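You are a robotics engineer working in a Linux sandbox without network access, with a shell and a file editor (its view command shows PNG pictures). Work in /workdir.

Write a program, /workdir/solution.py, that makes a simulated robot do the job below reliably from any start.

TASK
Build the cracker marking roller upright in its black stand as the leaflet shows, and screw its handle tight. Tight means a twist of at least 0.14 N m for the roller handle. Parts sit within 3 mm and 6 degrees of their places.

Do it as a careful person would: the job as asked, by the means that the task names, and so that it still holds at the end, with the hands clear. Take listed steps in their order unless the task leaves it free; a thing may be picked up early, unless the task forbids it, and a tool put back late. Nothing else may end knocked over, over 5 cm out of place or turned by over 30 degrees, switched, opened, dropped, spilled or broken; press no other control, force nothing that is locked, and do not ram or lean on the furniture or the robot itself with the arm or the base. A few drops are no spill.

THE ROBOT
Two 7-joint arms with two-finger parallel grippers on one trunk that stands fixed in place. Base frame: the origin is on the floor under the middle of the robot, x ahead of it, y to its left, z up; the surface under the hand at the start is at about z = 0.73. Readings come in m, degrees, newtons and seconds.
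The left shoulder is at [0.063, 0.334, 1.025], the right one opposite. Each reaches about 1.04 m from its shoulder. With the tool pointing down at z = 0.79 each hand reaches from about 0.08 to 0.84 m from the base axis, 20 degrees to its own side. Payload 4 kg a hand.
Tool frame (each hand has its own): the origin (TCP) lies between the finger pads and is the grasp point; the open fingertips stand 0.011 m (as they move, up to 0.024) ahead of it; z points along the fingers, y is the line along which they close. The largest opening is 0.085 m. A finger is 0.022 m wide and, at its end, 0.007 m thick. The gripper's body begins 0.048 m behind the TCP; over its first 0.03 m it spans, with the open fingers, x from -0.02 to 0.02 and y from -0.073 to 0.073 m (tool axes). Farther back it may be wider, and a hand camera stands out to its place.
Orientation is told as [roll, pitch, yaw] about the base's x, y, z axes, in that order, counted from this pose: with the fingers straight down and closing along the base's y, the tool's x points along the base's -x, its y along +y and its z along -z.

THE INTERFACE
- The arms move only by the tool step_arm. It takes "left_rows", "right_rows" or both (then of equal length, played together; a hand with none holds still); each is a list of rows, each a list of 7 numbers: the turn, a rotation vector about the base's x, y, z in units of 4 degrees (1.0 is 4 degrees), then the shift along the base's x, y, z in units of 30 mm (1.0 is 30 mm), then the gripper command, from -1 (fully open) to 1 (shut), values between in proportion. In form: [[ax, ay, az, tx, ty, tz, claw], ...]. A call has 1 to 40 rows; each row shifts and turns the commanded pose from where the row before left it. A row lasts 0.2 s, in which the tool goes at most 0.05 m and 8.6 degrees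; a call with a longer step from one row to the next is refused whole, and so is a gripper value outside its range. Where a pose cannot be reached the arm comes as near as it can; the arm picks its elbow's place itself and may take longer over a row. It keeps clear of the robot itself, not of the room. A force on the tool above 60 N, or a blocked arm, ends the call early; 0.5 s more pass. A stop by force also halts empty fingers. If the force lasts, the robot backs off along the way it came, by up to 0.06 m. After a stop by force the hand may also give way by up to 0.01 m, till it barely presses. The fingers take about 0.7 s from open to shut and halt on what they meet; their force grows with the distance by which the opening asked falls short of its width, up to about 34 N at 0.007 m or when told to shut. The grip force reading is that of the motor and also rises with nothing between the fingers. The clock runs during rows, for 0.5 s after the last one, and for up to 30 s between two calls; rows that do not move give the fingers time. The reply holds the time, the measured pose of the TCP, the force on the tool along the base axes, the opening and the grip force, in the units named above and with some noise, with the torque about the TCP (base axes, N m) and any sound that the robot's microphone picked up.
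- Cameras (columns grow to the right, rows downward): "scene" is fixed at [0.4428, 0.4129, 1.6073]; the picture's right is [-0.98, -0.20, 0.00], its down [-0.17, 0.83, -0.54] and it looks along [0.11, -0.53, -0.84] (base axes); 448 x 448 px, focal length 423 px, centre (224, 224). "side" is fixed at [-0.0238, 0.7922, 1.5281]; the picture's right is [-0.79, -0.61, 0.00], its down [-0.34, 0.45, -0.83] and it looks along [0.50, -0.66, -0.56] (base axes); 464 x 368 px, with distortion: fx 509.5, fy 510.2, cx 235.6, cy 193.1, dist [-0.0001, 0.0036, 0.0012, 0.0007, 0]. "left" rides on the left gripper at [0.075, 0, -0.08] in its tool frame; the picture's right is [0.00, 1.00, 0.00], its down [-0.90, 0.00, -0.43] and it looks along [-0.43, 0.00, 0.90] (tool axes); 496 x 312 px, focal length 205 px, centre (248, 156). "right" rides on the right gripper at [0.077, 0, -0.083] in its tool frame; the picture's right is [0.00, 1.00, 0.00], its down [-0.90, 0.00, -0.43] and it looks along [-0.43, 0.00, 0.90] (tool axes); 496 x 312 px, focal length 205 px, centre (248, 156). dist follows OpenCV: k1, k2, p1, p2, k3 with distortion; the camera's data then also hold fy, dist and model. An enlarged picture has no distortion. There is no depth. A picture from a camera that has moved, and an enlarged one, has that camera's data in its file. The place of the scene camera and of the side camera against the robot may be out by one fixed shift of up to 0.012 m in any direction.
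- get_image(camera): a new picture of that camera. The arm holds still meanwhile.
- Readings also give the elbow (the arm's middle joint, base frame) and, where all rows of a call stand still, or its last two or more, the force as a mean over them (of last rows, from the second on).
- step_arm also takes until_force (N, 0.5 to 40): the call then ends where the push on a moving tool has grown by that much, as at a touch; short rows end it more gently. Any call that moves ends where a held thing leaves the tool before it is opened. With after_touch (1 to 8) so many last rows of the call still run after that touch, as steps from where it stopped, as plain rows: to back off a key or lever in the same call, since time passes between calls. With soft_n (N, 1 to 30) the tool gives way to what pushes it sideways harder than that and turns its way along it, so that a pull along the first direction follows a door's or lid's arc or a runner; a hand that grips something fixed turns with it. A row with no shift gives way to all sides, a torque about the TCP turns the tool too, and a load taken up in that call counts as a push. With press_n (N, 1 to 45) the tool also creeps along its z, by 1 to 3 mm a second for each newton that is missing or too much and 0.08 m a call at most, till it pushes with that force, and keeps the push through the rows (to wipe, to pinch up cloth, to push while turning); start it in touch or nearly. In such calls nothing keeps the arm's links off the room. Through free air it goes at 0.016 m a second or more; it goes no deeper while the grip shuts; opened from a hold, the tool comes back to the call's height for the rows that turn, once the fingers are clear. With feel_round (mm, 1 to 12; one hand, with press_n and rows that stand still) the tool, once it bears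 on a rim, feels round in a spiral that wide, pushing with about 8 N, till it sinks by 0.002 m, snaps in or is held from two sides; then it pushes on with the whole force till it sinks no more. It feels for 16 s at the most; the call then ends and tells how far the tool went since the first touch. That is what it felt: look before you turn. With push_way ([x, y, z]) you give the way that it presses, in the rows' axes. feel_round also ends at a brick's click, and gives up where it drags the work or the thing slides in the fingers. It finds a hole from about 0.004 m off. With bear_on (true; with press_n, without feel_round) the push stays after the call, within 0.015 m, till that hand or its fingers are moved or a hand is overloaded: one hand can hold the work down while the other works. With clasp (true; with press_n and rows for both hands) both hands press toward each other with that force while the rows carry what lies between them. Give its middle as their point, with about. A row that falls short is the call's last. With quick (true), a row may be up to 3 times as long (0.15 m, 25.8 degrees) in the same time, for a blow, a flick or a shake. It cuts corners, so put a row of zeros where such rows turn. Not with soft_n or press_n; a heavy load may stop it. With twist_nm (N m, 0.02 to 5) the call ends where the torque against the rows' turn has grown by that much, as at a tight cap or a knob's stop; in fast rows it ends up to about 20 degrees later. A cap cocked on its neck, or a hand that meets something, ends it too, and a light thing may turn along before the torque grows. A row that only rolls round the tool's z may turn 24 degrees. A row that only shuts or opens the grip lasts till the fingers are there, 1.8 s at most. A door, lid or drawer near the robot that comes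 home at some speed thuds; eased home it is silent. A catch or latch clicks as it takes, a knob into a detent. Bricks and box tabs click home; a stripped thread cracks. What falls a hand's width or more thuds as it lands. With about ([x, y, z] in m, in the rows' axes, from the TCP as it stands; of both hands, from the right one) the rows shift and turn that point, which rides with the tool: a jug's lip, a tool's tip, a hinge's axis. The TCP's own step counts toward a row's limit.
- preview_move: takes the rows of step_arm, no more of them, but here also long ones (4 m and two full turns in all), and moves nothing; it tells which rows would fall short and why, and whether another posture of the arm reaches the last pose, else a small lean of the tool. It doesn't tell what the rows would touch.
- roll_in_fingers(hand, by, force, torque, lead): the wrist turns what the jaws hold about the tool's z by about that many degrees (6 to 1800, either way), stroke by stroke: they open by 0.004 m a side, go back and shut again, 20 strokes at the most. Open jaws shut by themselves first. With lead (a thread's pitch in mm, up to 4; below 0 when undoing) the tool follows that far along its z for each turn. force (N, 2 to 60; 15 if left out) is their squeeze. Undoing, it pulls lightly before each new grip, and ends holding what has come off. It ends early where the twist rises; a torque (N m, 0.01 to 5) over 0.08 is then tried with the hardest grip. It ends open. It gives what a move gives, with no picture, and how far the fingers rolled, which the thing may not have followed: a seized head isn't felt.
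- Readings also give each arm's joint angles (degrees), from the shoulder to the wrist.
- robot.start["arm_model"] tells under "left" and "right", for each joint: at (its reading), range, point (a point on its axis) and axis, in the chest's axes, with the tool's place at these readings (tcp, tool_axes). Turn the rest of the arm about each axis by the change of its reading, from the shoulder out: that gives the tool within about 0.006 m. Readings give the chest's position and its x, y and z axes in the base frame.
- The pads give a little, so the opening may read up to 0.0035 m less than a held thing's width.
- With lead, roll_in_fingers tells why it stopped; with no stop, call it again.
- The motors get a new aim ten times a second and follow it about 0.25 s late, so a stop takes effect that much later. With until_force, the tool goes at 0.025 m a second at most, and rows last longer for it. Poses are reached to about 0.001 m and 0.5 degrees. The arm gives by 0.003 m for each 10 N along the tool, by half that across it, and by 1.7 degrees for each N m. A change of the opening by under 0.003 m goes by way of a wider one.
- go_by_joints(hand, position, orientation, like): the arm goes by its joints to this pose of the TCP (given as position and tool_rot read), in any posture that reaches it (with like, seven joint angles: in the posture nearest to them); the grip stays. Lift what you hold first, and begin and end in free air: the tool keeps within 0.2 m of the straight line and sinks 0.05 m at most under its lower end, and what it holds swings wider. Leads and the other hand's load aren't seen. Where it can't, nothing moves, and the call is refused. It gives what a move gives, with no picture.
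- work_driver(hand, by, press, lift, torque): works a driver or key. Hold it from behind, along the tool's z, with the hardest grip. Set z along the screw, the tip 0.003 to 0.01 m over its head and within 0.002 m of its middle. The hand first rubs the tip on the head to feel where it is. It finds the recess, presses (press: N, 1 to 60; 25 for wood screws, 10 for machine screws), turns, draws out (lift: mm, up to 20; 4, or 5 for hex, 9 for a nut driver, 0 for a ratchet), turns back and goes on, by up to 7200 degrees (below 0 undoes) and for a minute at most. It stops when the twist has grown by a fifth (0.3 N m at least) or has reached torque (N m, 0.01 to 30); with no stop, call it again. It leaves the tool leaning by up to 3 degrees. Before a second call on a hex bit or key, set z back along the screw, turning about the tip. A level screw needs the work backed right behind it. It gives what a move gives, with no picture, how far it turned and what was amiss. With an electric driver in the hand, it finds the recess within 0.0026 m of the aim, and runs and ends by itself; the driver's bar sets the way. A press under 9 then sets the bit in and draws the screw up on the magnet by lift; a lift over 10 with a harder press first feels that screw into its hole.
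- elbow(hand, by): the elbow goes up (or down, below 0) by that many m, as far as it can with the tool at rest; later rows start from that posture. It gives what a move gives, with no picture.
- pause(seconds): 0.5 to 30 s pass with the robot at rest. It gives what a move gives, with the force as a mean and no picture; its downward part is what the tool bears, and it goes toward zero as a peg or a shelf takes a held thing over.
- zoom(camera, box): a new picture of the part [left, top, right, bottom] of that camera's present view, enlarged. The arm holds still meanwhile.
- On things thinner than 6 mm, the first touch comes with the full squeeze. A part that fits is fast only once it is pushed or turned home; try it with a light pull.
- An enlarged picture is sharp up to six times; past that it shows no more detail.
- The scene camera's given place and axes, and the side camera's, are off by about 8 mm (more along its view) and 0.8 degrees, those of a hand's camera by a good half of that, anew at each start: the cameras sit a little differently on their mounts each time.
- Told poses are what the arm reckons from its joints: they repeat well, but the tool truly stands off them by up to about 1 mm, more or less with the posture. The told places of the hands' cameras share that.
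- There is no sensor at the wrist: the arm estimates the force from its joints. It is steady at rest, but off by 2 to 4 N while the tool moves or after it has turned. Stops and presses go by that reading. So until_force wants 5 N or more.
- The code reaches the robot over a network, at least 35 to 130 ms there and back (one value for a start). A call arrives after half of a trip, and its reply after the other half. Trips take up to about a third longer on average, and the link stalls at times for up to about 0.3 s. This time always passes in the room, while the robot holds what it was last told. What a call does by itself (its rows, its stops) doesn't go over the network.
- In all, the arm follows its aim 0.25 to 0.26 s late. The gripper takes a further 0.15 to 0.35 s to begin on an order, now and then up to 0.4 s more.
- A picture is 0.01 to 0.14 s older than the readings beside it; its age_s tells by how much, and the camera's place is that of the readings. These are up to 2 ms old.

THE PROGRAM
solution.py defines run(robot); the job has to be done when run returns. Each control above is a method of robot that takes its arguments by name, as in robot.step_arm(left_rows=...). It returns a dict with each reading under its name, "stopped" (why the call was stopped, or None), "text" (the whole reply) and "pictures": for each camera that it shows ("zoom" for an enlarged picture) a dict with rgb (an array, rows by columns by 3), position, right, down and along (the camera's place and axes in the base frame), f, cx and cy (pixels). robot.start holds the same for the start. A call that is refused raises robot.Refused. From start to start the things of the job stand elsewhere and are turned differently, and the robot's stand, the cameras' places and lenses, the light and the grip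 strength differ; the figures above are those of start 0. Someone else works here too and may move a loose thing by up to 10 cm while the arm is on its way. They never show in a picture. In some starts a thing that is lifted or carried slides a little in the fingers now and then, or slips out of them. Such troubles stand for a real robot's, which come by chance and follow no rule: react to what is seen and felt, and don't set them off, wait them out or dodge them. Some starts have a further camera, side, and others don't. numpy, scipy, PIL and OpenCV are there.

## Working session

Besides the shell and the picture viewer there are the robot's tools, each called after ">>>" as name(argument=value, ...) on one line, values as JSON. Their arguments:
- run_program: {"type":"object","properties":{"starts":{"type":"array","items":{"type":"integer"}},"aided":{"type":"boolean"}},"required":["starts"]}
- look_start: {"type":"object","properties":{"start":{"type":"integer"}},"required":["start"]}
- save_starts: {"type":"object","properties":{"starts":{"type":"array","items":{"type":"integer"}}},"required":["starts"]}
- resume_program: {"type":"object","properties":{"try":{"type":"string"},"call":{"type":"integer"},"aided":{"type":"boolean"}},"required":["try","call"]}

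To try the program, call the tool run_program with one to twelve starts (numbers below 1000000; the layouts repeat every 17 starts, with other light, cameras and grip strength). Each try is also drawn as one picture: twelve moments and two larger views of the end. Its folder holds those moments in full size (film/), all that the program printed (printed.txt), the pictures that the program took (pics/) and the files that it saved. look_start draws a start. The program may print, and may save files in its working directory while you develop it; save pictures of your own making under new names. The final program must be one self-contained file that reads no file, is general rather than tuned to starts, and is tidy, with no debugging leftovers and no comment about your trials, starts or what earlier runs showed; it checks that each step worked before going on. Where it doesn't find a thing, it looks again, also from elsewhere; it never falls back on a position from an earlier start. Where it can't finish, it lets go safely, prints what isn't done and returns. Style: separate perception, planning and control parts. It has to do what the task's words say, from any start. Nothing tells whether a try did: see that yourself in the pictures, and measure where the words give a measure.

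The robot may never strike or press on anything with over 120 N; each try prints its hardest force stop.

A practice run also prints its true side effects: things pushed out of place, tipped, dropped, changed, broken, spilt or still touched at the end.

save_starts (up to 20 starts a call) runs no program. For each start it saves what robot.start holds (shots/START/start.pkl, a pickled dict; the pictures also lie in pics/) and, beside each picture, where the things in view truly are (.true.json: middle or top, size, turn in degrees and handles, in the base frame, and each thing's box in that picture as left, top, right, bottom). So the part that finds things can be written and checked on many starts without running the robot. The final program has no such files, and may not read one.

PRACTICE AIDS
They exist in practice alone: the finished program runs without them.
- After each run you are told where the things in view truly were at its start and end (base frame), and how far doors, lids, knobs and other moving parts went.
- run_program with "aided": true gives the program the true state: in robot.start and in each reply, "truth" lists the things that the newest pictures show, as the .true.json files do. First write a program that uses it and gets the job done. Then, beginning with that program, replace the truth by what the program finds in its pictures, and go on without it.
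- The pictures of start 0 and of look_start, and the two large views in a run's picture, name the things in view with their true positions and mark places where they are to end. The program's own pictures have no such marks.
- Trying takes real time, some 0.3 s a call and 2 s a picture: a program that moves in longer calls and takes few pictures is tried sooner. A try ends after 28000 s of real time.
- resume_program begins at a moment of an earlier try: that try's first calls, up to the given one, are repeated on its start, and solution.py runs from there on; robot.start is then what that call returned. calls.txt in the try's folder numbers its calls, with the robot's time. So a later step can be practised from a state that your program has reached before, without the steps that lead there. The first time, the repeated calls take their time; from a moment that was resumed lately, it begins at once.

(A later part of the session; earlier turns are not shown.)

```bash
cd /workdir; wc -l src/*.py; cat src/00_head.py src/10_pictures.py
```

```text
  241 src/00_head.py
  374 src/10_pictures.py
  251 src/11_find.py
  120 src/12_close.py
  380 src/20_plan.py
  186 src/21_strokes.py
  145 src/30_control.py
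  412 src/40_job.py
 2109 total
"""Build the cracker marking roller upright in its stand and screw its handle tight.

The file has five parts: the things and their geometry, perception (hand cameras),
planning (postures, routes, grasps), control (the robot's calls) and the job itself.
Lengths are in metres, angles in radians unless a name says otherwise.
"""
from copy import copy
from dataclasses import dataclass, field, replace
from itertools import product
from typing import NamedTuple

import cv2
import numpy as np
from scipy.spatial.transform import Rotation

# ======================================================================================
# Things and geometry
# ======================================================================================

HANDS = ("left", "right")
EX, EY, EZ = np.eye(3)
DEG = np.pi / 180

# The leaflet's steps 3 to 11, from the axle's grip upward. The handle comes last.
STACK = ("guide ring", "short spacer", "marking wheel", "long spacer", "marking wheel",
         "long spacer", "marking wheel", "short spacer", "guide ring")
STEPS = ("axle", *STACK, "handle")

# Half sizes in each thing's own frame; z is its axis. The axle's frame lies in the middle
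# of its red grip with z toward the thread, the handle's z points away from its hole.
HALF_SIZE = {
    "guide ring": (0.029, 0.029, 0.005),
    "short spacer": (0.017, 0.017, 0.006),
    "long spacer": (0.017, 0.017, 0.011),
    "marking wheel": (0.027, 0.027, 0.006),
    "handle": (0.012, 0.012, 0.030),
    "axle": (0.012, 0.012, 0.030),
    "stand": (0.055, 0.055, 0.020),
    "board": (0.160, 0.360, 0.005),
}
DISCS = frozenset(STACK)
BORE_RADIUS = 0.0045
HUB_RADIUS = 0.013
WHEEL_RIM_HALF = 0.001
RIM_CHAMFER, BORE_CHAMFER, WHEEL_BEVEL = 0.0008, 0.001, 0.0013
GRIP_ROUNDING = 0.0035
ROD_RADIUS = 0.004
ROD_LENGTH = 0.140
ROD_CHAMFER = 0.001
SOCKET_HALF = 0.0128
SOCKET_DEPTH = 0.034
THREAD_PITCH = 0.00125
HANDLE_LEAD_IN = 0.010    # how far the handle slides onto the rod before the thread takes
HANDLE_TURNS = 4          # from there to its seat
LEAFLET_WIDTH, LEAFLET_DEPTH, LEAFLET_HEIGHT = 0.42, 0.193, 0.265
LEAFLET_LEAN = 30 * DEG
TABLE_Z = 0.730
BOARD_Z = TABLE_Z + 2 * HALF_SIZE["board"][2]
AHEAD = np.array([0.5, 0, BOARD_Z])    # a place that both hands reach with ease

MAX_OPENING = 0.085
PAD_HALF_WIDTH, PAD_LENGTH, PAD_THICKNESS = 0.011, 0.0375, 0.0065
WITHDRAW = 0.06
SCREW_STROKE = 90 * DEG
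FINGERS_DOWN = np.diag([-1.0, 1.0, -1.0])


class Trouble(Exception):
    """A step did not work; the text says what was seen or felt."""


class Refusal(Trouble):
    """The robot would not make a move, and nothing has moved."""


def unit(v):
    v = np.asarray(v, float)
    return v / np.maximum(np.linalg.norm(v, axis=-1, keepdims=True), 1e-12)


def turn(rotation_vector):
    return Rotation.from_rotvec(rotation_vector).as_matrix()


def turn_between(start, end):
    """The rotation vector, in base axes, that takes orientation start to orientation end."""
    return Rotation.from_matrix(end @ np.swapaxes(start, -1, -2)).as_rotvec()


def angle_between(a, b):
    return float(np.arccos(np.clip(unit(a) @ unit(b), -1, 1)))


def swing(a, b):
    """The smallest rotation that takes direction a to direction b."""
    axis = np.cross(a, b)
    if np.linalg.norm(axis) < 1e-9:
        axis = np.cross(a, EX if abs(unit(a)[0]) < 0.9 else EY)
    return turn(unit(axis) * angle_between(a, b))


def hand_rotation(yaw, lean):
    """Fingers down, leaned so that the camera's side rises, then turned about the vertical."""
    return turn(yaw * EZ) @ turn(lean * EY) @ FINGERS_DOWN


def fingertip_reach(opening):
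    """How far the fingertips stand ahead of the TCP; they swing on parallel links."""
    link = 0.0571
    return 0.024 - 0.9 * (link - np.sqrt(link ** 2 - (opening / 2 - 0.0046) ** 2))


def grip_width(kind):
    return 2 * HALF_SIZE[kind][0]


def open_width(kind):
    """The opening with which the fingers go round a part."""
    return grip_width(kind) + 0.02


@dataclass(frozen=True, eq=False)
class Pose:
    """A place p and an orientation R, whose columns are the frame's axes."""
    p: np.ndarray
    R: np.ndarray = field(default_factory=lambda: np.eye(3))

    @property
    def axis(self):
        return self.R[:, 2]

    def __matmul__(self, other):
        return Pose(self.apply(other.p), self.R @ other.R)

    def inverse(self):
        return Pose(-self.R.T @ self.p, self.R.T)

    def apply(self, points):
        return np.asarray(points) @ self.R.T + self.p

    def local(self, points):
        return (np.asarray(points) - self.p) @ self.R

    def shifted(self, shift):
        return Pose(self.p + shift, self.R)

    def nudged(self, x):
        """Shifted along its own axes by x[:3] and turned about them by x[3:]."""
        return self @ Pose(np.array(x[:3], float), turn(x[3:]))

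    def turned(self, rotation, about):
        return Pose(about + rotation @ (self.p - about), rotation @ self.R)

    def toward(self, other, share):
        return Pose(self.p + share * (other.p - self.p),
                    turn(share * turn_between(self.R, other.R)) @ self.R)

    def gap(self, other):
        """The distance and the angle to another pose."""
        return np.linalg.norm(other.p - self.p), np.linalg.norm(turn_between(self.R, other.R))


def upright(place, yaw=0.0):
    return Pose(np.array(place, float), turn(yaw * EZ))


def circle(radius, z, count):
    angles = np.linspace(0, 2 * np.pi, count, endpoint=False)
    return np.c_[radius * np.cos(angles), radius * np.sin(angles), np.full(count, z)]


def hull_points(kind):
    """The points of a part, in its own frame, on which it can rest."""
    radius, _, half = HALF_SIZE[kind]
    if kind not in DISCS:
        return np.array([(x, y, z) for x in (-1, 1) for y in (-1, 1) for z in (-1, 0, 1)]) * HALF_SIZE[kind]
    rim_half = WHEEL_RIM_HALF if kind == "marking wheel" else half
    rings = (radius, rim_half), (HUB_RADIUS, half), (BORE_RADIUS, half)
    return np.vstack([circle(r, side * z, 24) for r, z in rings for side in (-1, 1)])


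@dataclass(eq=False)
class Thing:
    kind: str
    pose: Pose
    hole_known: bool = False    # of the handle: whether its pose is known to point the right way

    @property
    def half(self):
        return np.array(HALF_SIZE[self.kind])

    @property
    def tilt(self):
        return angle_between(self.pose.axis, EZ)

    @property
    def by_rod(self):
        """Of a part that is posed in a tool's frame: whether the pads are on the axle's rod."""
        return self.kind == "axle" and self.pose.inverse().p[2] > self.half[2] + PAD_HALF_WIDTH


@dataclass
class Scene:
    """What is known of the work place."""
    board: Thing = None
    leaflet: Pose = None    # the middle of its front foot line; x points away from the robot
    stand: Thing = None
    loose: list = field(default_factory=list)
    mounted: list = field(default_factory=list)    # the kinds of the parts in the stand, in order
    axle: Pose = None    # of the axle in the socket, or where it is to be

    def place_stand(self, pose):
        self.stand = Thing("stand", pose)
        self.axle = pose.shifted((HALF_SIZE["stand"][2] - SOCKET_DEPTH + HALF_SIZE["axle"][2]) * EZ)

    @property
    def stack_height(self):
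        return sum(2 * HALF_SIZE[kind][2] for kind in self.mounted if kind in DISCS)

    def on_rod(self, height):
        """The point of the seated axle's axis at this height above its grip."""
        return self.axle.apply((HALF_SIZE["axle"][2] + height) * EZ)

    def off_board(self, point):
        """How far a point lies beyond the board's edge, seen from above; below 0 on the board."""
        return np.max(np.abs(self.board.pose.local(point)[..., :2]) - self.board.half[:2], axis=-1)

    def surface_z(self, point):
        """The height of the table, the board or the stand under points."""
        z = np.where(self.off_board(point) < 0, BOARD_Z, TABLE_Z)
        if self.stand is None:
            return z
        on_stand = np.abs(self.stand.pose.local(point)[..., :2]).max(-1) < self.stand.half[0]
        return np.where(on_stand, self.stand.pose.p[2] + self.stand.half[2], z)

    def settled(self, kind, pose):
        """The pose raised or lowered until the part just touches what lies under it."""
        points = pose.apply(hull_points(kind))
        return pose.shifted((self.surface_z(points) - points[:, 2]).max() * EZ)


# ======================================================================================
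# Perception: pictures, and the edges that known shapes show in them
# ======================================================================================

def sample(image, pixels):
    """The image's values at any array of (column, row) places."""
    flat = np.asarray(pixels, np.float32).reshape(-1, 2)
    padded = np.pad(flat, ((0, -len(flat) % 256), (0, 0))).reshape(-1, 256, 2)
    values = cv2.remap(image, padded, None, cv2.INTER_LINEAR, borderMode=cv2.BORDER_REPLICATE)
    return values.reshape(-1, *image.shape[2:])[:len(flat)].reshape(pixels.shape[:-1] + image.shape[2:])


def told_eye(raw):
    axes = np.column_stack([raw["right"], raw["down"], raw["along"]])
    return Pose(np.array(raw["position"], float), Rotation.from_matrix(axes).as_matrix())


class Camera:
    """A camera: where it is told to sit in its tool's frame, where it truly sits, and its tint."""

    def __init__(self, raw, tool):
        self.told_mount = self.mount = tool.inverse() @ told_eye(raw)
        self.f, self.centre = raw["f"], np.array([raw["cx"], raw["cy"]])
        self.size = np.array(raw["rgb"].shape[1::-1])
        self.grey = np.zeros(3, np.float32)

    def box_around(self, points, radius):
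        """The part of the view to enlarge for balls round points given in the tool frame."""
        seen = self.mount.local(np.atleast_2d(points))
        middles = self.centre + self.f * seen[:, :2] / seen[:, 2:]
        radii = (self.f * np.array(radius) * np.linalg.norm(seen, axis=1) / seen[:, 2] ** 2)[:, None]
        low, high = (middles - radii).min(0).clip(0), (middles + radii).max(0).clip(None, self.size)
        half = np.clip(((high - low) / 2 / self.size).max(), 0.085, 0.5) * self.size
        middle = np.clip((low + high) / 2, half, self.size - half)
        return np.round([*(middle - half), *(middle + half)])


class Picture:
    """One image of a camera. Points given in the camera's frame are called 'seen'."""

    TO_COLOUR = np.array([[1 / 3, 1 / 3, 1 / 3], [1, -1, 0], [0, -1, 1]])

    def __init__(self, raw, camera, tcp):
        self.camera = camera
        self.tool = Pose(tcp, told_eye(raw).R @ camera.told_mount.R.T)
        self.f, self.centre = raw["f"], np.array([raw["cx"], raw["cy"]]) - 0.5
        self.rgb = np.asarray(raw["rgb"], np.float32)
        self.size = np.array(self.rgb.shape[1::-1])
        self.log = np.log(self.rgb + 10)
        self.colour = (self.log @ self.TO_COLOUR.T).astype(np.float32) - camera.grey
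        self._directions = {}
        self.hidden_beyond = np.full(self.rgb.shape[:2], 10, np.float32)

    @property
    def eye(self):
        return self.tool @ self.camera.mount

    def in_tool_frame(self):
        """The same picture for poses that are given in the tool frame."""
        picture = copy(self)
        picture.tool = Pose(np.zeros(3))
        return picture

    def hide_behind_balls(self, centres, radii):
        depths, seen = self.hidden_beyond.copy(), self.eye.local(centres)
        for k in np.argsort(-seen[:, 2]):
            if seen[k, 2] > 0.03:
                middle = tuple(int(v) for v in self.pixels(seen[k]))
                radius = int(self.f * (radii[k] + 0.001) / seen[k, 2])
                cv2.circle(depths, middle, radius, float(seen[k, 2]), -1)
        self.hidden_beyond = np.minimum(self.hidden_beyond, depths)

    def hide_within(self, points):
        """Leave out all that lies within the outline round these points."""
        outline = cv2.convexHull(self.pixels(self.eye.local(points)).astype(np.int32))
        cv2.fillConvexPoly(self.hidden_beyond, outline, 0)

    def take_for_grey(self, points):
        """Count colours from now on against the typical colour at these points."""
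        colours, shown = self.colours(points)
        if shown.any():
            self.colour -= np.median(colours[shown], 0)
            self.camera.grey = (self.log[0, 0] @ self.TO_COLOUR.T - self.colour[0, 0]).astype(np.float32)

    def ray(self, pixel):
        return self.eye.R @ np.append((np.array(pixel) - self.centre) / self.f, 1)

    def pixels(self, seen):
        return self.centre + self.f * seen[..., :2] / np.maximum(seen[..., 2:], 0.01)

    def shows(self, seen):
        """Which points lie within the picture and are not hidden by the hand or its load."""
        pixels = self.pixels(seen)
        inside = np.all((pixels > 2) & (pixels < self.size - 3), -1)
        column, row = np.moveaxis(np.clip(pixels, 0, self.size - 1).astype(int), -1, 0)
        return inside & (seen[..., 2] > 0.02) & (seen[..., 2] < self.hidden_beyond[row, column])

    def normals(self, seen, tangents):
        along = unit(self.pixels(seen + 1e-3 * tangents) - self.pixels(seen))
        return np.stack([-along[..., 1], along[..., 0]], -1)

    def colours(self, points):
        """Brightness, redness and blueness (logarithms) at points, and which of them show."""
        seen = self.eye.local(points)
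        return sample(self.colour, self.pixels(seen)), self.shows(seen)

    def _gradients(self, image, blur):
        """Steps in brightness and in colour, across the columns and across the rows."""
        gain = np.array([1, 1.2, 1.2]) * 2.5 * np.hypot(blur, 0.8) / 8
        smooth = cv2.GaussianBlur((image @ self.TO_COLOUR.T * gain).astype(np.float32), (0, 0), blur)
        return cv2.Sobel(smooth, cv2.CV_32F, 1, 0), cv2.Sobel(smooth, cv2.CV_32F, 0, 1)

    def agreement(self, pixels, normals, blur):
        """Near 1 where a clear edge lies across the normal, 0 on plain ground, below 0 along it."""
        level = max(0, round(2 * np.log2(blur / 0.8)))
        if level not in self._directions:
            gx, gy = self._gradients(self.log, 0.8 * 2 ** (level / 2))
            xx, yy, xy = (gx * gx).sum(-1), (gy * gy).sum(-1), (gx * gy).sum(-1)
            self._directions[level] = np.dstack([xx - yy, 2 * xy]) / (xx + yy + 0.12 ** 2)[..., None]
        doubled = np.stack([normals[..., 0] ** 2 - normals[..., 1] ** 2,
                            2 * normals[..., 0] * normals[..., 1]], -1)
        return (sample(self._directions[level], pixels) * doubled).sum(-1)

    def nearest_edges(self, pixels, normals, reach):
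        """How far along each normal the most likely edge lies, and how clear it is (0 to 1)."""
        if "steps" not in self._directions:
            self._directions["steps"] = self._gradients(np.sqrt(self.rgb + 10) / 6, 0.8)
        offsets = np.arange(-2 * reach - 1, 2 * reach + 1.1, 0.5)
        places = pixels[:, None] + offsets[:, None] * normals[:, None]
        gx, gy = (sample(image, places) for image in self._directions["steps"])
        nx, ny = normals[:, None, :1], normals[:, None, 1:]
        across = np.linalg.norm(gx * nx + gy * ny, axis=-1)
        along = np.linalg.norm(gy * nx - gx * ny, axis=-1)
        before, at, after = across[:, :-2], across[:, 1:-1], across[:, 2:]
        clear = (at > before) * (at >= after) * at ** 2 / (at ** 2 + 4 * along[:, 1:-1] ** 2 + 0.15 ** 2)
        best = np.arange(len(pixels)), np.argmax(clear * np.exp(-(offsets[1:-1] / reach) ** 2 / 2), 1)
        between = (before - after)[best] / np.minimum((before - 2 * at + after)[best], -1e-6) / 4
        return offsets[1:-1][best[1]] + np.clip(between, -0.25, 0.25), clear[best]


# A shape is a function from the eye's place, in the shape's frame, to the edges that it then
# shows: rows of a point, the edge's direction there, and a weight.

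CREASE = 0.4    # an edge between two faces of one thing counts for less than its outline
NEAR = 0.25     # from within this distance a disc shows its chamfers


def line_edge(start, end, weight=1.0, spacing=0.003):
    start, end = np.array(start, float), np.array(end, float)
    count = max(1, round(np.linalg.norm(end - start) / spacing))
    points = start + (np.arange(count)[:, None] + 0.5) / count * (end - start)
    return np.c_[points, np.tile([*unit(end - start), weight], (count, 1))]


def circle_edge(radius, z, weight=1.0, least=14):
    points = circle(radius, z, max(least, round(2 * np.pi * radius / 0.003)))
    return np.c_[points, np.cross(EZ, points) / radius, np.full(len(points), weight)]


def cylinder_edges(radius, low, high, eye):
    edges = []
    for z, cap_shows in ((high, eye[2] > high), (low, eye[2] < low)):
        rim = circle_edge(radius, z)
        side_shows = rim[:, :2] @ eye[:2] > radius ** 2
        rim[:, 6] = np.where(side_shows != cap_shows, 1, CREASE * side_shows)
        edges.append(rim)
    distance = np.hypot(*eye[:2])
    if distance > 1.5 * radius and high - low > 0.005:
        for angle in np.arctan2(eye[1], eye[0]) + np.array([-1, 1]) * np.arccos(radius / distance):
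            x, y = radius * np.cos(angle), radius * np.sin(angle)
            edges.append(line_edge((x, y, low), (x, y, high), np.hypot(*unit(eye)[:2])))
    return np.vstack(edges)


def box_edges(half, eye, rounding=0.0, spacing=0.003):
    core, edges = np.array(half) - rounding, []
    for k, along in enumerate(np.eye(3)):
        first, second = np.delete(np.eye(3), k, 0)
        for a, b in ((first, second), (first, -second), (-first, second), (-first, -second)):
            middle = (a + b) * core
            shows = [(eye - middle) @ face > 0 for face in (a, b)]
            if any(shows):
                outward = unit(a + b if all(shows) else np.cross(along, eye - middle))
                middle = middle + rounding * outward * np.sign(outward @ (a + b))
                ends = middle + np.outer((-1, 1), along * (core[k] - 0.001))
                edges.append(line_edge(*ends, CREASE if all(shows) else 1, spacing))
    return np.vstack(edges)


def bore_edges(half, eye):
    """From near by, a bore shows both borders of its chamfer and a part of its far opening."""
    side, weight = np.sign(eye[2]), min(1.0, 2 * abs(unit(eye)[2]))
    throat = side * (half - BORE_CHAMFER)
    if np.linalg.norm(eye) > NEAR:
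        return circle_edge(BORE_RADIUS + 0.0003, throat, weight)
    far = circle_edge(BORE_RADIUS, -throat, weight, 28)
    in_throat = far[:, :3] + (eye - far[:, :3]) * 2 * throat / (eye[2] + throat)
    far[:, 6] *= np.hypot(*in_throat[:, :2].T) < BORE_RADIUS - 0.0002
    return np.vstack([circle_edge(BORE_RADIUS, throat, weight), far,
                      circle_edge(BORE_RADIUS + BORE_CHAMFER, side * half, CREASE * weight)])


def disc_shape(kind):
    radius, _, half = HALF_SIZE[kind]
    is_wheel = kind == "marking wheel"
    rim_half = WHEEL_RIM_HALF if is_wheel else half - RIM_CHAMFER

    def edges(eye):
        side = np.sign(eye[2])
        parts = [cylinder_edges(radius, -rim_half, rim_half, eye), bore_edges(half, eye)]
        if is_wheel:
            parts.append(circle_edge(HUB_RADIUS, side * (half - RIM_CHAMFER), 0.15))
        if np.linalg.norm(eye) < NEAR:
            border = (WHEEL_BEVEL, rim_half + WHEEL_BEVEL / 2) if is_wheel else (RIM_CHAMFER, half)
            parts.append(circle_edge(radius - border[0], side * border[1], CREASE * abs(unit(eye)[2])))
        return np.vstack(parts)
    return edges


def handle_shape(eye, spacing=0.003):
    return box_edges(np.array(HALF_SIZE["handle"]) - 0.0007 * EZ, eye, GRIP_ROUNDING, spacing)


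def ends_shape(kind):
    """The two ends of the outline of a red bar that is held with its y along the tool's."""
    def edges(eye):
        whole = handle_shape(eye, 0.001)
        behind_rod = (kind == "axle") & (whole[:, 2] > 0) & (np.abs(whole[:, 1]) < 0.0055)
        whole[:, 6] *= (whole[:, 6] == 1) * (np.abs(whole[:, 4]) > 0.5) * ~behind_rod
        whole[:, 6] *= np.where((kind == "axle") & (whole[:, 2] > 0), 3, 1)
        return whole
    return edges


def rod_shape(eye, start=HALF_SIZE["axle"][2]):
    edges = cylinder_edges(ROD_RADIUS, start, HALF_SIZE["axle"][2] + ROD_LENGTH - ROD_CHAMFER, eye)
    edges[:, 6] *= np.where(np.abs(edges[:, 5]) > 0.5, 0.5, 0.2)
    return edges


def axle_shape(eye):
    return np.vstack([handle_shape(eye), rod_shape(eye)])


def socket_shape(eye):
    top = HALF_SIZE["stand"][2]
    corners = SOCKET_HALF * np.array([(1, 1), (-1, 1), (-1, -1), (1, -1), (1, 1)])
    return np.vstack([line_edge((*a, top), (*b, top)) for a, b in zip(corners, corners[1:])])


def block_shape(eye):
    return box_edges(HALF_SIZE["stand"], eye, spacing=0.006)


def stand_shape(eye):
    return np.vstack([block_shape(eye), socket_shape(eye)])


def board_shape(eye):
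    edges = box_edges(HALF_SIZE["board"], eye, spacing=0.015)
    return edges[(edges[:, 6] == 1) & (np.abs(edges[:, 5]) < 0.5)]


def pads_shape(opening):
    """The finger pads in the tool frame, as the hand's own camera sees them."""
    tip, x = fingertip_reach(opening), PAD_HALF_WIDTH
    edges = []
    for inner, outer in np.outer((1, -1), (opening / 2, opening / 2 + PAD_THICKNESS)):
        edges += [line_edge((-x, inner, tip - 0.007), (-x, inner, tip - 0.034), 1, 0.0015),
                  line_edge((0.005, inner, tip), (-0.005, inner, tip), 1, 0.001),
                  line_edge((x, outer, tip - 0.005), (x, outer, tip - 0.034), 1, 0.0015),
                  line_edge((x, inner, tip - PAD_LENGTH), (x, outer, tip - PAD_LENGTH), CREASE, 0.001),
                  line_edge((0.0101, inner, tip - 0.0025), (0.0101, outer, tip - 0.0025), 1, 0.001)]
    return lambda eye: np.vstack(edges)


def moved_shape(shape, pose):
    """A shape set at a pose within another frame."""
    def edges(eye):
        own = shape(pose.local(eye))
        return np.c_[pose.apply(own[:, :3]), own[:, 3:6] @ pose.R.T, own[:, 6]]
    return edges


SHAPES = {"handle": handle_shape, "axle": axle_shape, "stand": stand_shape, "board": board_shape,
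          **{kind: disc_shape(kind) for kind in DISCS}}


def edges_in_view(shape, seen_pose):
    """A shape's edge points, directions and weights for a pose given in a camera's frame."""
    edges = shape(seen_pose.inverse().p)
    edges = edges[edges[:, 6] > 0]
    return edges[:, :3], edges[:, 3:6], edges[:, 6]


def support(shape, pose, pictures, shifts=np.zeros((1, 3)), step=0.0007):
    """How well the pictures show the shape at this pose, for each shift: 1 at best, 0 if not at all.

    A shape of which no picture has at least half in view gets less.
    """
    agreed, shown, in_view = np.zeros((3, len(shifts)))
    for picture in pictures:
        eye = picture.eye
        seen_pose = eye.inverse() @ pose
        points, tangents, all_weights = edges_in_view(shape, seen_pose)
        seen = seen_pose.apply(points) + (shifts @ eye.R)[:, None]
        weights = all_weights * picture.shows(seen)
        if weights.any():
            normals = picture.normals(seen_pose.apply(points), tangents @ seen_pose.R.T)
            blur = 0.5 * step * picture.f / np.median(seen[0, :, 2])
            agreed += (weights * picture.agreement(picture.pixels(seen), normals, max(blur, 0.8))).sum(1)
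            shown += weights.sum(1)
            in_view = np.maximum(in_view, weights.sum(1) / all_weights.sum())
    return agreed / np.maximum(shown, 1e-6) * np.minimum(2 * in_view, 1)


def shift_grid(reach, step):
    """Shifts up to reach = (x, y, z), a step apart."""
    lines = [step * np.arange(-round(r / step), round(r / step) + 1) for r in reach]
    return np.stack(np.meshgrid(*lines), -1).reshape(-1, 3)


def search(shape, poses, pictures, reach, step):
    """Shift each pose to where the pictures support it best; gives (support, pose), best first."""
    shifts, found = shift_grid(reach, step), []
    for pose in poses:
        scores = support(shape, pose, pictures, shifts, step)
        found.append((scores.max(), pose.shifted(shifts[scores.argmax()])))
    return sorted(found, key=lambda entry: -entry[0])


def fit_edges(sightings, spread, reach):
    """The numbers x that best lay shapes on the pictures' edges.

    sightings(x) lists (picture, shape, the shape's pose in that camera's frame). Each number is
    expected within its spread of 0, and each edge at first within reach of where x = 0 puts it.
    """
    spread = np.asarray(spread, float)
    free, x = np.flatnonzero(spread), np.zeros(len(spread))
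    for share in (1, 0.7, 0.5, 0.35, 0.25, 0.25):
        nudged = [sightings(x + 0.01 * spread * (np.arange(len(x)) == k)) for k in free]
        slopes, misses, weights = [np.zeros((0, len(free)))], [[]], [[]]
        for n, (picture, shape, pose) in enumerate(sightings(x)):
            points, tangents, weight = edges_in_view(shape, pose)
            shown = picture.shows(pose.apply(points))
            if shown.sum() < 4:
                continue
            points, seen = points[shown], pose.apply(points[shown])
            pixels, normals = picture.pixels(seen), picture.normals(seen, tangents[shown] @ pose.R.T)
            scale = picture.f / np.median(seen[:, 2])
            offsets, clear = picture.nearest_edges(pixels, normals, max(1.2, share * reach * scale))
            noise = max(0.5, 0.5 * share * reach * scale, 0.0003 * scale)
            moved = np.array([picture.pixels(other[n][2].apply(points)) for other in nudged])
            slopes.append(((moved - pixels) * normals).sum(-1).T / (0.01 * noise))
            misses.append(offsets / noise)
            weights.append(0.3 * weight[shown] * clear)
        slopes, misses, weights = (np.concatenate(part) for part in (slopes, misses, weights))
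        step = np.zeros(len(free))
        for softness in (16, 4, 2, 2):
            trusted = slopes.T * weights / (1 + (misses - slopes @ step) ** 2 / softness)
            step = np.linalg.solve(trusted @ slopes + np.eye(len(free)),
                                   trusted @ misses - x[free] / spread[free])
        x[free] += step * spread[free]
    return x


def refine(shape, pose, pictures, spread, reach=0.003):
    """Fit a pose to the edges; spread tells how far it may shift along and turn about its own axes."""
    views = [picture.eye.inverse() @ pose for picture in pictures]
    x = fit_edges(lambda x: [(picture, shape, view.nudged(x)) for picture, view in zip(pictures, views)],
                  spread, reach)
    return pose.nudged(x)
```

```bash
cd /workdir; cat src/11_find.py
```

```text
# ======================================================================================
# Perception: finding the things
# ======================================================================================

# Brightness, redness and blueness against the grey board: the usual values and their spread.
RED = [((-0.1, 0.75, -0.2), (0.6, 0.27, 0.15)), ((0.35, 0.38, -0.08), (0.35, 0.12, 0.07))]
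COLOURS = {
    "guide ring": [((0.05, -0.27, -0.42), (0.6, 0.12, 0.18))],
    "short spacer": [((-0.65, 0.32, -0.19), (0.55, 0.13, 0.13))],
    "long spacer": [((0.18, 0.22, -0.37), (0.4, 0.10, 0.12))],
    "marking wheel": [((0.62, 0.02, -0.02), (0.33, 0.09, 0.14))],
    "handle": RED,
    "axle": RED,
}
WELL_SEEN = 0.42    # the least support for a thing to count as seen
ON_THE_FLAT = (0.004, 0.004, 0, 0, 0, 4 * DEG)    # spreads for a thing that can only slide and turn


def best_fit(shape, guesses, pictures, reach, step, spread, keep=3):
    """Search about each guess, refine the few best, and give (support, pose) of the very best."""
    fits = []
    for _, pose in search(shape, guesses, pictures, reach, step)[:keep]:
        pose = refine(shape, pose, pictures, spread, max(step, 0.001))
        fits.append((support(shape, pose, pictures)[0], pose))
    return max(fits, key=lambda entry: entry[0])


def calibrate(camera, pad_pictures, opening, board=None, pictures=()):
    """Find a camera's true place by its hand's pads and, if given, by the board's edges.

    Gives whether the pads are seen.
    """
    pads, tool = pads_shape(opening), Pose(np.zeros(3))
    pad_pictures = [picture.in_tool_frame() for picture in pad_pictures]
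    if board is None:
        camera.mount = camera.told_mount
        _, found = search(pads, [tool], pad_pictures, (0.016, 0.014, 0.016), 0.002)[0]
        camera.mount = camera.mount.shifted(-found.p)

    def sightings(x):
        from_tool = camera.mount.nudged(x[:6]).inverse()
        return [(picture, pads, from_tool) for picture in pad_pictures] + [
            (picture, board_shape, from_tool @ picture.tool.inverse() @ board.pose.nudged(x[6:]))
            for picture in pictures]

    spread = [0.003] * 3 + [0.8 * DEG] * 3 + [0.008, 0.008, 0.0003, 0, 0, 1 * DEG]
    for reach in (0.006 if pictures else 0.002, 0.002):
        camera.mount = camera.mount.nudged(fit_edges(sightings, spread, reach)[:6])
    return support(pads, tool, pad_pictures)[0] > WELL_SEEN


def find_board(pictures):
    middle = 0.5, -0.08, BOARD_Z - HALF_SIZE["board"][2]
    guesses = [upright(middle, yaw * DEG) for yaw in range(-12, 13, 2)]
    score, pose = best_fit(board_shape, guesses, pictures, (0.2, 0.22, 0), 0.012,
                           (0.01, 0.01, 0, 0, 0, 2 * DEG))
    return Thing("board", pose) if score > 0.3 else None


def leaflet_face(across, up):
    """Points of the leaflet's face in its frame, by their place across it and their height."""
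    across, up = np.broadcast_arrays(across, up)
    return np.stack([up * np.tan(LEAFLET_LEAN), across, up], -1)


def find_leaflet(board, pictures):
    """The leaflet beyond the board, by how much whiter it is inside its outline than outside."""
    across, up, side = np.linspace(-0.2, 0.2, 30), np.linspace(0.01, 0.12, 8), LEAFLET_WIDTH / 2
    inside, outside = (np.vstack([leaflet_face(across, inset), leaflet_face(side - inset, up),
                                  leaflet_face(inset - side, up)]) for inset in (0.005, -0.005))
    shifts = shift_grid((0.09, 0.22, 0), 0.006)
    middle = np.append(board.pose.apply(0.27 * EX)[:2], TABLE_Z)
    best = 0.1 * len(inside), None
    for yaw in np.arange(-24, 25, 2) * DEG:
        pose, scores = upright(middle, yaw), 0
        for picture in pictures:
            (inner, shown), (outer, also_shown) = (picture.colours(pose.apply(points) + shifts[:, None])
                                                   for points in (inside, outside))
            whiter = np.clip((inner - outer) @ (1, -1, 2), -0.1, 0.4) * (inner[..., 0] > 0)
            scores = scores + (whiter * shown * also_shown).sum(1)
        if scores.max() > best[0]:
            best = scores.max(), pose.shifted(shifts[scores.argmax()])
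    return best[1]


def fit_stand(guesses, pictures, scene):
    """The support for the stand near the best of the guesses, and its pose there."""
    guesses = [pose.nudged([0, 0, 0, 0, 0, yaw * DEG]) for pose in guesses for yaw in (-5, 0, 5)]
    shape = block_shape if scene.mounted else stand_shape
    return best_fit(shape, guesses, pictures, (0.012, 0.012, 0), 0.002, ON_THE_FLAT)


def find_stand(scene, pictures):
    """The stand's pose: where it was if it still shows there, else anywhere on the board; or None."""
    score, pose = (0, None) if scene.stand is None else fit_stand([scene.stand.pose], pictures, scene)
    if score < WELL_SEEN:
        rise = scene.board.half[2] + HALF_SIZE["stand"][2]
        places = scene.board.pose.apply(shift_grid((0.12, 0.32, 0), 0.08) + rise * EZ)
        guesses = [upright(place, yaw * DEG) for place in places for yaw in range(0, 90, 10)]
        rough = search(block_shape if scene.mounted else stand_shape, guesses, pictures, (0.04, 0.04, 0), 0.01)
        score, pose = fit_stand([pose for _, pose in rough[:12]], pictures, scene)
    return pose if score > WELL_SEEN else None


def likeness(colours, kind):
    distances = [(((colours - usual) / spread) ** 2).sum(-1) for usual, spread in COLOURS[kind]]
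    return np.exp(-np.min(distances, 0) / 2).astype(np.float32)


def colour_spots(kind, picture, scene):
    """Places on the table where a picture taken from above has a spot of this part's colour."""
    def blurred(image, size):
        return cv2.GaussianBlur(image, (0, 0), size * picture.f / (picture.eye.p[2] - BOARD_Z))

    radius, _, half_length = HALF_SIZE[kind]
    alike, brightness = likeness(picture.colour, kind), picture.colour[..., 0]
    response = blurred(alike, 0.55 * radius) - 0.7 * blurred(alike, 1.6 * radius)
    if kind in DISCS:
        bore = blurred(brightness, 2 * BORE_RADIUS) - blurred(brightness, 0.6 * BORE_RADIUS)
        response += np.clip(bore, 0, 0.5) * blurred(alike, 0.55 * radius)
    peaks = (response >= cv2.dilate(response, np.ones((21, 21)))) & (response > 0.1)
    rows, columns = np.nonzero(peaks & (picture.hidden_beyond > 1))
    spots = []
    for k in np.argsort(-response[rows, columns]):
        ray = picture.ray((columns[k], rows[k]))
        for surface in (BOARD_Z + 2 * HALF_SIZE["stand"][2], BOARD_Z, TABLE_Z):
            place = picture.eye.p + ray * (surface + min(half_length, 0.018) - picture.eye.p[2]) / ray[2]
            if scene.surface_z(place) > surface - 0.001:
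                break
        if scene.off_board(place) < 0.3:
            spots.append(place)
    return spots[:10]


def body_shape(kind):
    """The shape of a part's coloured body, that is without the axle's rod."""
    return handle_shape if kind == "axle" else SHAPES[kind]


def colour_match(kind, pose, pictures):
    """How much the part's colour fills its outline, and how much it lies round it (0 to 1)."""
    inner, outer = [], []
    for picture in pictures:
        points, _, weights = edges_in_view(body_shape(kind), picture.eye.inverse() @ pose)
        outline = points[(weights > CREASE) & (np.hypot(*points[:, :2].T) > 2 * BORE_RADIUS)]
        for scale, values in ((0.5, inner), (0.8, inner), (1.3, outer), (1.8, outer)):
            colours, shown = picture.colours(pose.apply(scale * outline))
            values += list(likeness(colours[shown], kind))
    return np.mean(inner or [0]), np.mean(outer or [0])


def resting_poses(kind, place, scene):
    """The ways in which a part can lie at a place: level, or sloping down from an edge."""
    def direction(yaw):
        return scene.board.pose.R @ turn(yaw * DEG * EZ)

    if kind in DISCS:
        step = (HALF_SIZE[kind][0] + 0.012) * EX
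        downhill = [yaw for yaw in range(0, 360, 45) if scene.surface_z(place + direction(yaw) @ step)
                    < scene.surface_z(place - direction(yaw) @ step)]
        stances = [(0, 0), *product((18, 34), downhill)]
        stances += [(90, yaw) for yaw in range(0, 180, 20) if "spacer" in kind]
    else:
        stances = [(90, yaw) for yaw in range(0, 180, 12)]
        stances += [(0, yaw) for yaw in range(0, 90, 15) if kind == "handle"]
    return [scene.settled(kind, Pose(place, direction(yaw) @ turn(tilt * DEG * EY))) for tilt, yaw in stances]


def fit_resting(kind, guesses, pictures, scene, reach, step):
    """The best pose of a part that rests on something; one that lies almost level is set level."""
    shape = body_shape(kind)
    spread = np.array([0.003, 0.003, 0.003, 6 * DEG, 6 * DEG, 0 if kind in DISCS else 5 * DEG])
    score, pose = best_fit(shape, guesses, pictures, (reach, reach, 0), step, spread)
    upmost = np.abs(pose.R[2]).argmax()
    up = pose.R[:, upmost] * np.sign(pose.R[2, upmost])
    if kind in DISCS and upmost != 2:
        up = unit(EZ - pose.axis * pose.axis[2])
    on_the_flat = np.ptp(scene.surface_z(pose.p + circle(HALF_SIZE[kind][0] + 0.003, 0, 16))) == 0
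    if angle_between(up, EZ) < (35 if on_the_flat else 14) * DEG:
        to_part = Pose(np.zeros(3), swing(up, EZ) @ pose.R)
        rise = HALF_SIZE[kind][upmost]
        level = upright([*pose.p[:2], scene.surface_z(pose.p) + rise])
        level_score, level = best_fit(moved_shape(shape, to_part), [level], pictures, (0.005, 0.005, 0),
                                      0.001, ON_THE_FLAT)
        if level_score > score - (0.1 if on_the_flat else 0.06):
            return level_score, level @ to_part
    return score, pose


def with_rod(grip, pictures):
    """The pose of a red grip turned toward the end at which a rod is best seen, and its support."""
    guesses = [grip.nudged([0, 0, 0, flip, 0, 0]).turned(turn(yaw * DEG * EZ), grip.p)
               for flip in (0, np.pi) for yaw in np.arange(-4, 4.1, 0.5)]
    return search(rod_shape, guesses, pictures, (0, 0, 0), 0.001)[0]


def sighting(kind, guesses, pictures, scene):
    """How sure a part is to lie near one of the guessed poses (0 if it is not there), and its pose."""
    score, pose = fit_resting(kind, guesses, pictures, scene, 0.015, 0.003)
    inside, around = colour_match(kind, pose, pictures)
    if score < WELL_SEEN or inside < max(0.15, 1.6 * around):
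        return 0, pose
    if kind == "axle":
        rod_score, pose = with_rod(pose, pictures)
        score = score + rod_score if rod_score > 0.2 else 0
    return score and score + 0.4 * (inside - around) - max(0, scene.off_board(pose.p) - 0.04), pose


def find_loose(wanted, pictures, scene):
    """The best sightings of the wanted parts, which may name a kind several times."""
    sightings = []
    for kind in sorted(set(wanted)):
        tried = []
        for place in (spot for picture in pictures for spot in colour_spots(kind, picture, scene)):
            if all(np.linalg.norm(place - other) > 0.012 for other in tried):
                tried.append(place)
                score, pose = sighting(kind, resting_poses(kind, place, scene), pictures, scene)
                sightings.append((score, Thing(kind, pose)))
    things, missing = [], list(wanted)
    for score, thing in sorted(sightings, key=lambda entry: -entry[0]):
        apart = all(np.linalg.norm((thing.pose.p - other.pose.p)[:2]) > 0.85 * (thing.half[0] + other.half[0])
                    for other in things)
        if score > WELL_SEEN and apart and thing.kind in missing:
            missing.remove(thing.kind)
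            things.append(thing)
    return things


def read_survey(scene, pictures, wanted):
    """Bring the scene up to date from pictures of the whole board."""
    for picture in pictures:
        picture.take_for_grey(scene.board.pose.apply(shift_grid((0.14, 0.34, 0), 0.02)))
    if scene.leaflet is None:
        scene.leaflet = find_leaflet(scene.board, pictures)
    if scene.leaflet is not None:
        side = LEAFLET_WIDTH / 2
        corners = leaflet_face([-side, side, side, -side], [0.004, 0.004, LEAFLET_HEIGHT, LEAFLET_HEIGHT])
        for picture in pictures:
            picture.hide_within(scene.leaflet.apply(corners))
    stand = find_stand(scene, pictures)
    if stand is None:
        raise Trouble("the stand is not to be seen")
    scene.place_stand(stand)
    if scene.mounted:
        heights = np.arange(-0.02, scene.stack_height + 0.001, 0.005)
        radii = np.where((heights < 0) | (scene.stack_height == 0), 0.017, 0.03)
        for picture in pictures:
            picture.hide_behind_balls(np.array([scene.on_rod(height) for height in heights]), radii)
    scene.loose = find_loose(wanted, pictures, scene)
```

```bash
cd /workdir; cat src/12_close.py
```

```text
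def see_again(thing, picture, scene):
    """A loose part as a close picture shows it, or None if it is not where it was."""
    guesses = [thing.pose, *resting_poses(thing.kind, thing.pose.p, scene)]
    score, pose = sighting(thing.kind, guesses, [picture], scene)
    if not score:
        return None
    if thing.kind == "axle":
        pose = refine(axle_shape, pose, [picture], (0.0005,) * 3 + (1 * DEG, 1 * DEG, 0), 0.0015)
    elif pose.axis @ thing.pose.axis < 0:
        pose = pose.nudged([0, 0, 0, np.pi, 0, 0])
    return replace(thing, pose=pose)


def with_hole_found(handle, picture):
    """The handle posed with its hole at the right end, by the end face that the picture shows."""
    side = np.sign(handle.pose.local(picture.eye.p)[2])
    middle, around = (np.median(picture.colours(handle.pose.apply(circle(r, side * handle.half[2], 16)))[0][:, 0])
                      for r in (0.0025, 0.008))
    shows_hole = around - middle > 0.3
    pose = handle.pose if shows_hole == (side < 0) else handle.pose.nudged([0, 0, 0, np.pi, 0, 0])
    return Thing("handle", pose, hole_known=True)


def pitched(part, angle):
    """The pose of a held part after it has swung about the line between the pads."""
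    return part.pose.turned(turn(angle * EY), (fingertip_reach(grip_width(part.kind)) - 0.008) * EZ)


def see_held_disc(part, pictures):
    """The pose of a disc between the pads, or None; the search widens until the disc shows well."""
    best = WELL_SEEN, None
    for reach, step, pitches in ((0.0014, 0.0007, (0,)), (0.006, 0.001, range(-12, 13, 3)),
                                 (0.02, 0.002, range(-60, 61, 5))):
        spread = step, 0.0005, step, 2 * DEG, 3 * DEG, 0
        guesses = [pitched(part, pitch * DEG) for pitch in pitches]
        score, pose = best_fit(SHAPES[part.kind], guesses, pictures, (reach, 0, reach), step, spread)
        if score > best[0] + 0.04:
            best = score, pose
        if best[0] > 0.65 and reach > 0.002:
            break
    return best[1]


def see_held_bar(part, pictures):
    """The pose of the handle or the axle between the pads, or None.

    The camera sees a bar from within the plane in which it can slide, and so tells little of its
    distance. The answer is therefore the least slide that puts its two ends where they show.
    """
    ends = ends_shape(part.kind)
    for reach, step, swing_most in ((0, 0.001, 0), (0.01, 0.001, 16), (0.024, 0.002, 64)):
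        shifts, best = shift_grid((reach, 0, reach), step), (-1, None)
        for pitch in np.linspace(-swing_most, swing_most, 17 if reach else 1) * DEG:
            guess = pitched(part, pitch)
            scores = (support(SHAPES[part.kind], guess, pictures, shifts, step)
                      + support(ends, guess, pictures, shifts, step)
                      - 0.3 * np.hypot(np.linalg.norm(shifts, axis=1), 0.04 * pitch) / max(reach, step))
            if scores.max() > best[0]:
                best = scores.max(), guess.shifted(shifts[scores.argmax()])
        pose = refine(ends, best[1], pictures, (0.0007, 0, 0.0007, 0, 0.5 * DEG, 0), 0.0015)
        if support(ends, pose, pictures)[0] > 0.6 and support(SHAPES[part.kind], pose, pictures)[0] > WELL_SEEN:
            return pose
    return None


def see_held(part, picture):
    """The part between the pads as the picture shows it, posed in the tool frame, or None."""
    pose = (see_held_disc if part.kind in DISCS else see_held_bar)(part, [picture.in_tool_frame()])
    return pose and replace(part, pose=pose)


def top_shape(kind):
    """What shows of the newest part in the stand, in its own frame."""
    if kind != "axle":
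        return SHAPES[kind]
    socket_rim = SOCKET_DEPTH - HALF_SIZE["axle"][2]

    def edges(eye):
        whole = handle_shape(eye)
        return whole[whole[:, 2] > socket_rim]
    return edges


def stack_shape(scene):
    """The bare rod and the newest part under it, in the frame of the seated axle."""
    kind, end = scene.mounted[-1], HALF_SIZE["axle"][2] + ROD_LENGTH
    top = HALF_SIZE["axle"][2] + scene.stack_height
    newest = moved_shape(top_shape(kind), Pose((top - HALF_SIZE[kind][2]) * EZ))

    def edges(eye):
        tip = cylinder_edges(ROD_RADIUS, end - 0.012, end - ROD_CHAMFER, eye)
        tip = tip[tip[:, 2] > end - 0.0119]
        return np.vstack([newest(eye) * [1, 1, 1, 1, 1, 1, 0.4], rod_shape(eye, top), tip, tip])
    return edges


def see_seat(scene, picture):
    """Bring the stand and the axle in it up to date from a close picture; gives whether they show."""
    score, stand = fit_stand([scene.stand.pose], [picture], scene)
    if score > WELL_SEEN:
        scene.place_stand(stand)
    if not scene.mounted:
        return score > WELL_SEEN
    spread = 0.001, 0.001, 0.0003, 0.5 * DEG, 0.5 * DEG, 2 * DEG * (len(scene.mounted) == 1)
    guesses = [scene.axle.nudged([0, 0, 0, x * DEG, y * DEG, 0]) for x, y in product((-1, 0, 1), repeat=2)]
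    score, axle = best_fit(stack_shape(scene), guesses, [picture], (0.003, 0.003, 0), 0.001, spread)
    if score > 0.35:
        scene.axle = axle
    return score > 0.35


def is_in_place(kind, pose, picture):
    """Whether the picture shows a part in the stand at this pose."""
    spread = 0.001, 0.001, 0.001, 1 * DEG, 1 * DEG, 0 if kind in DISCS else 3 * DEG
    turns = range(0, 90, 6) if kind == "handle" else (0,)
    guesses = [pose.nudged([0, 0, 0, 0, 0, yaw * DEG]) for yaw in turns]
    score, seen = best_fit(top_shape(kind), guesses, [picture], (0.002, 0.002, 0), 0.001, spread)
    return score > WELL_SEEN and abs(seen.p[2] - pose.p[2]) < 0.003 and angle_between(seen.axis, EZ) < 5 * DEG
```

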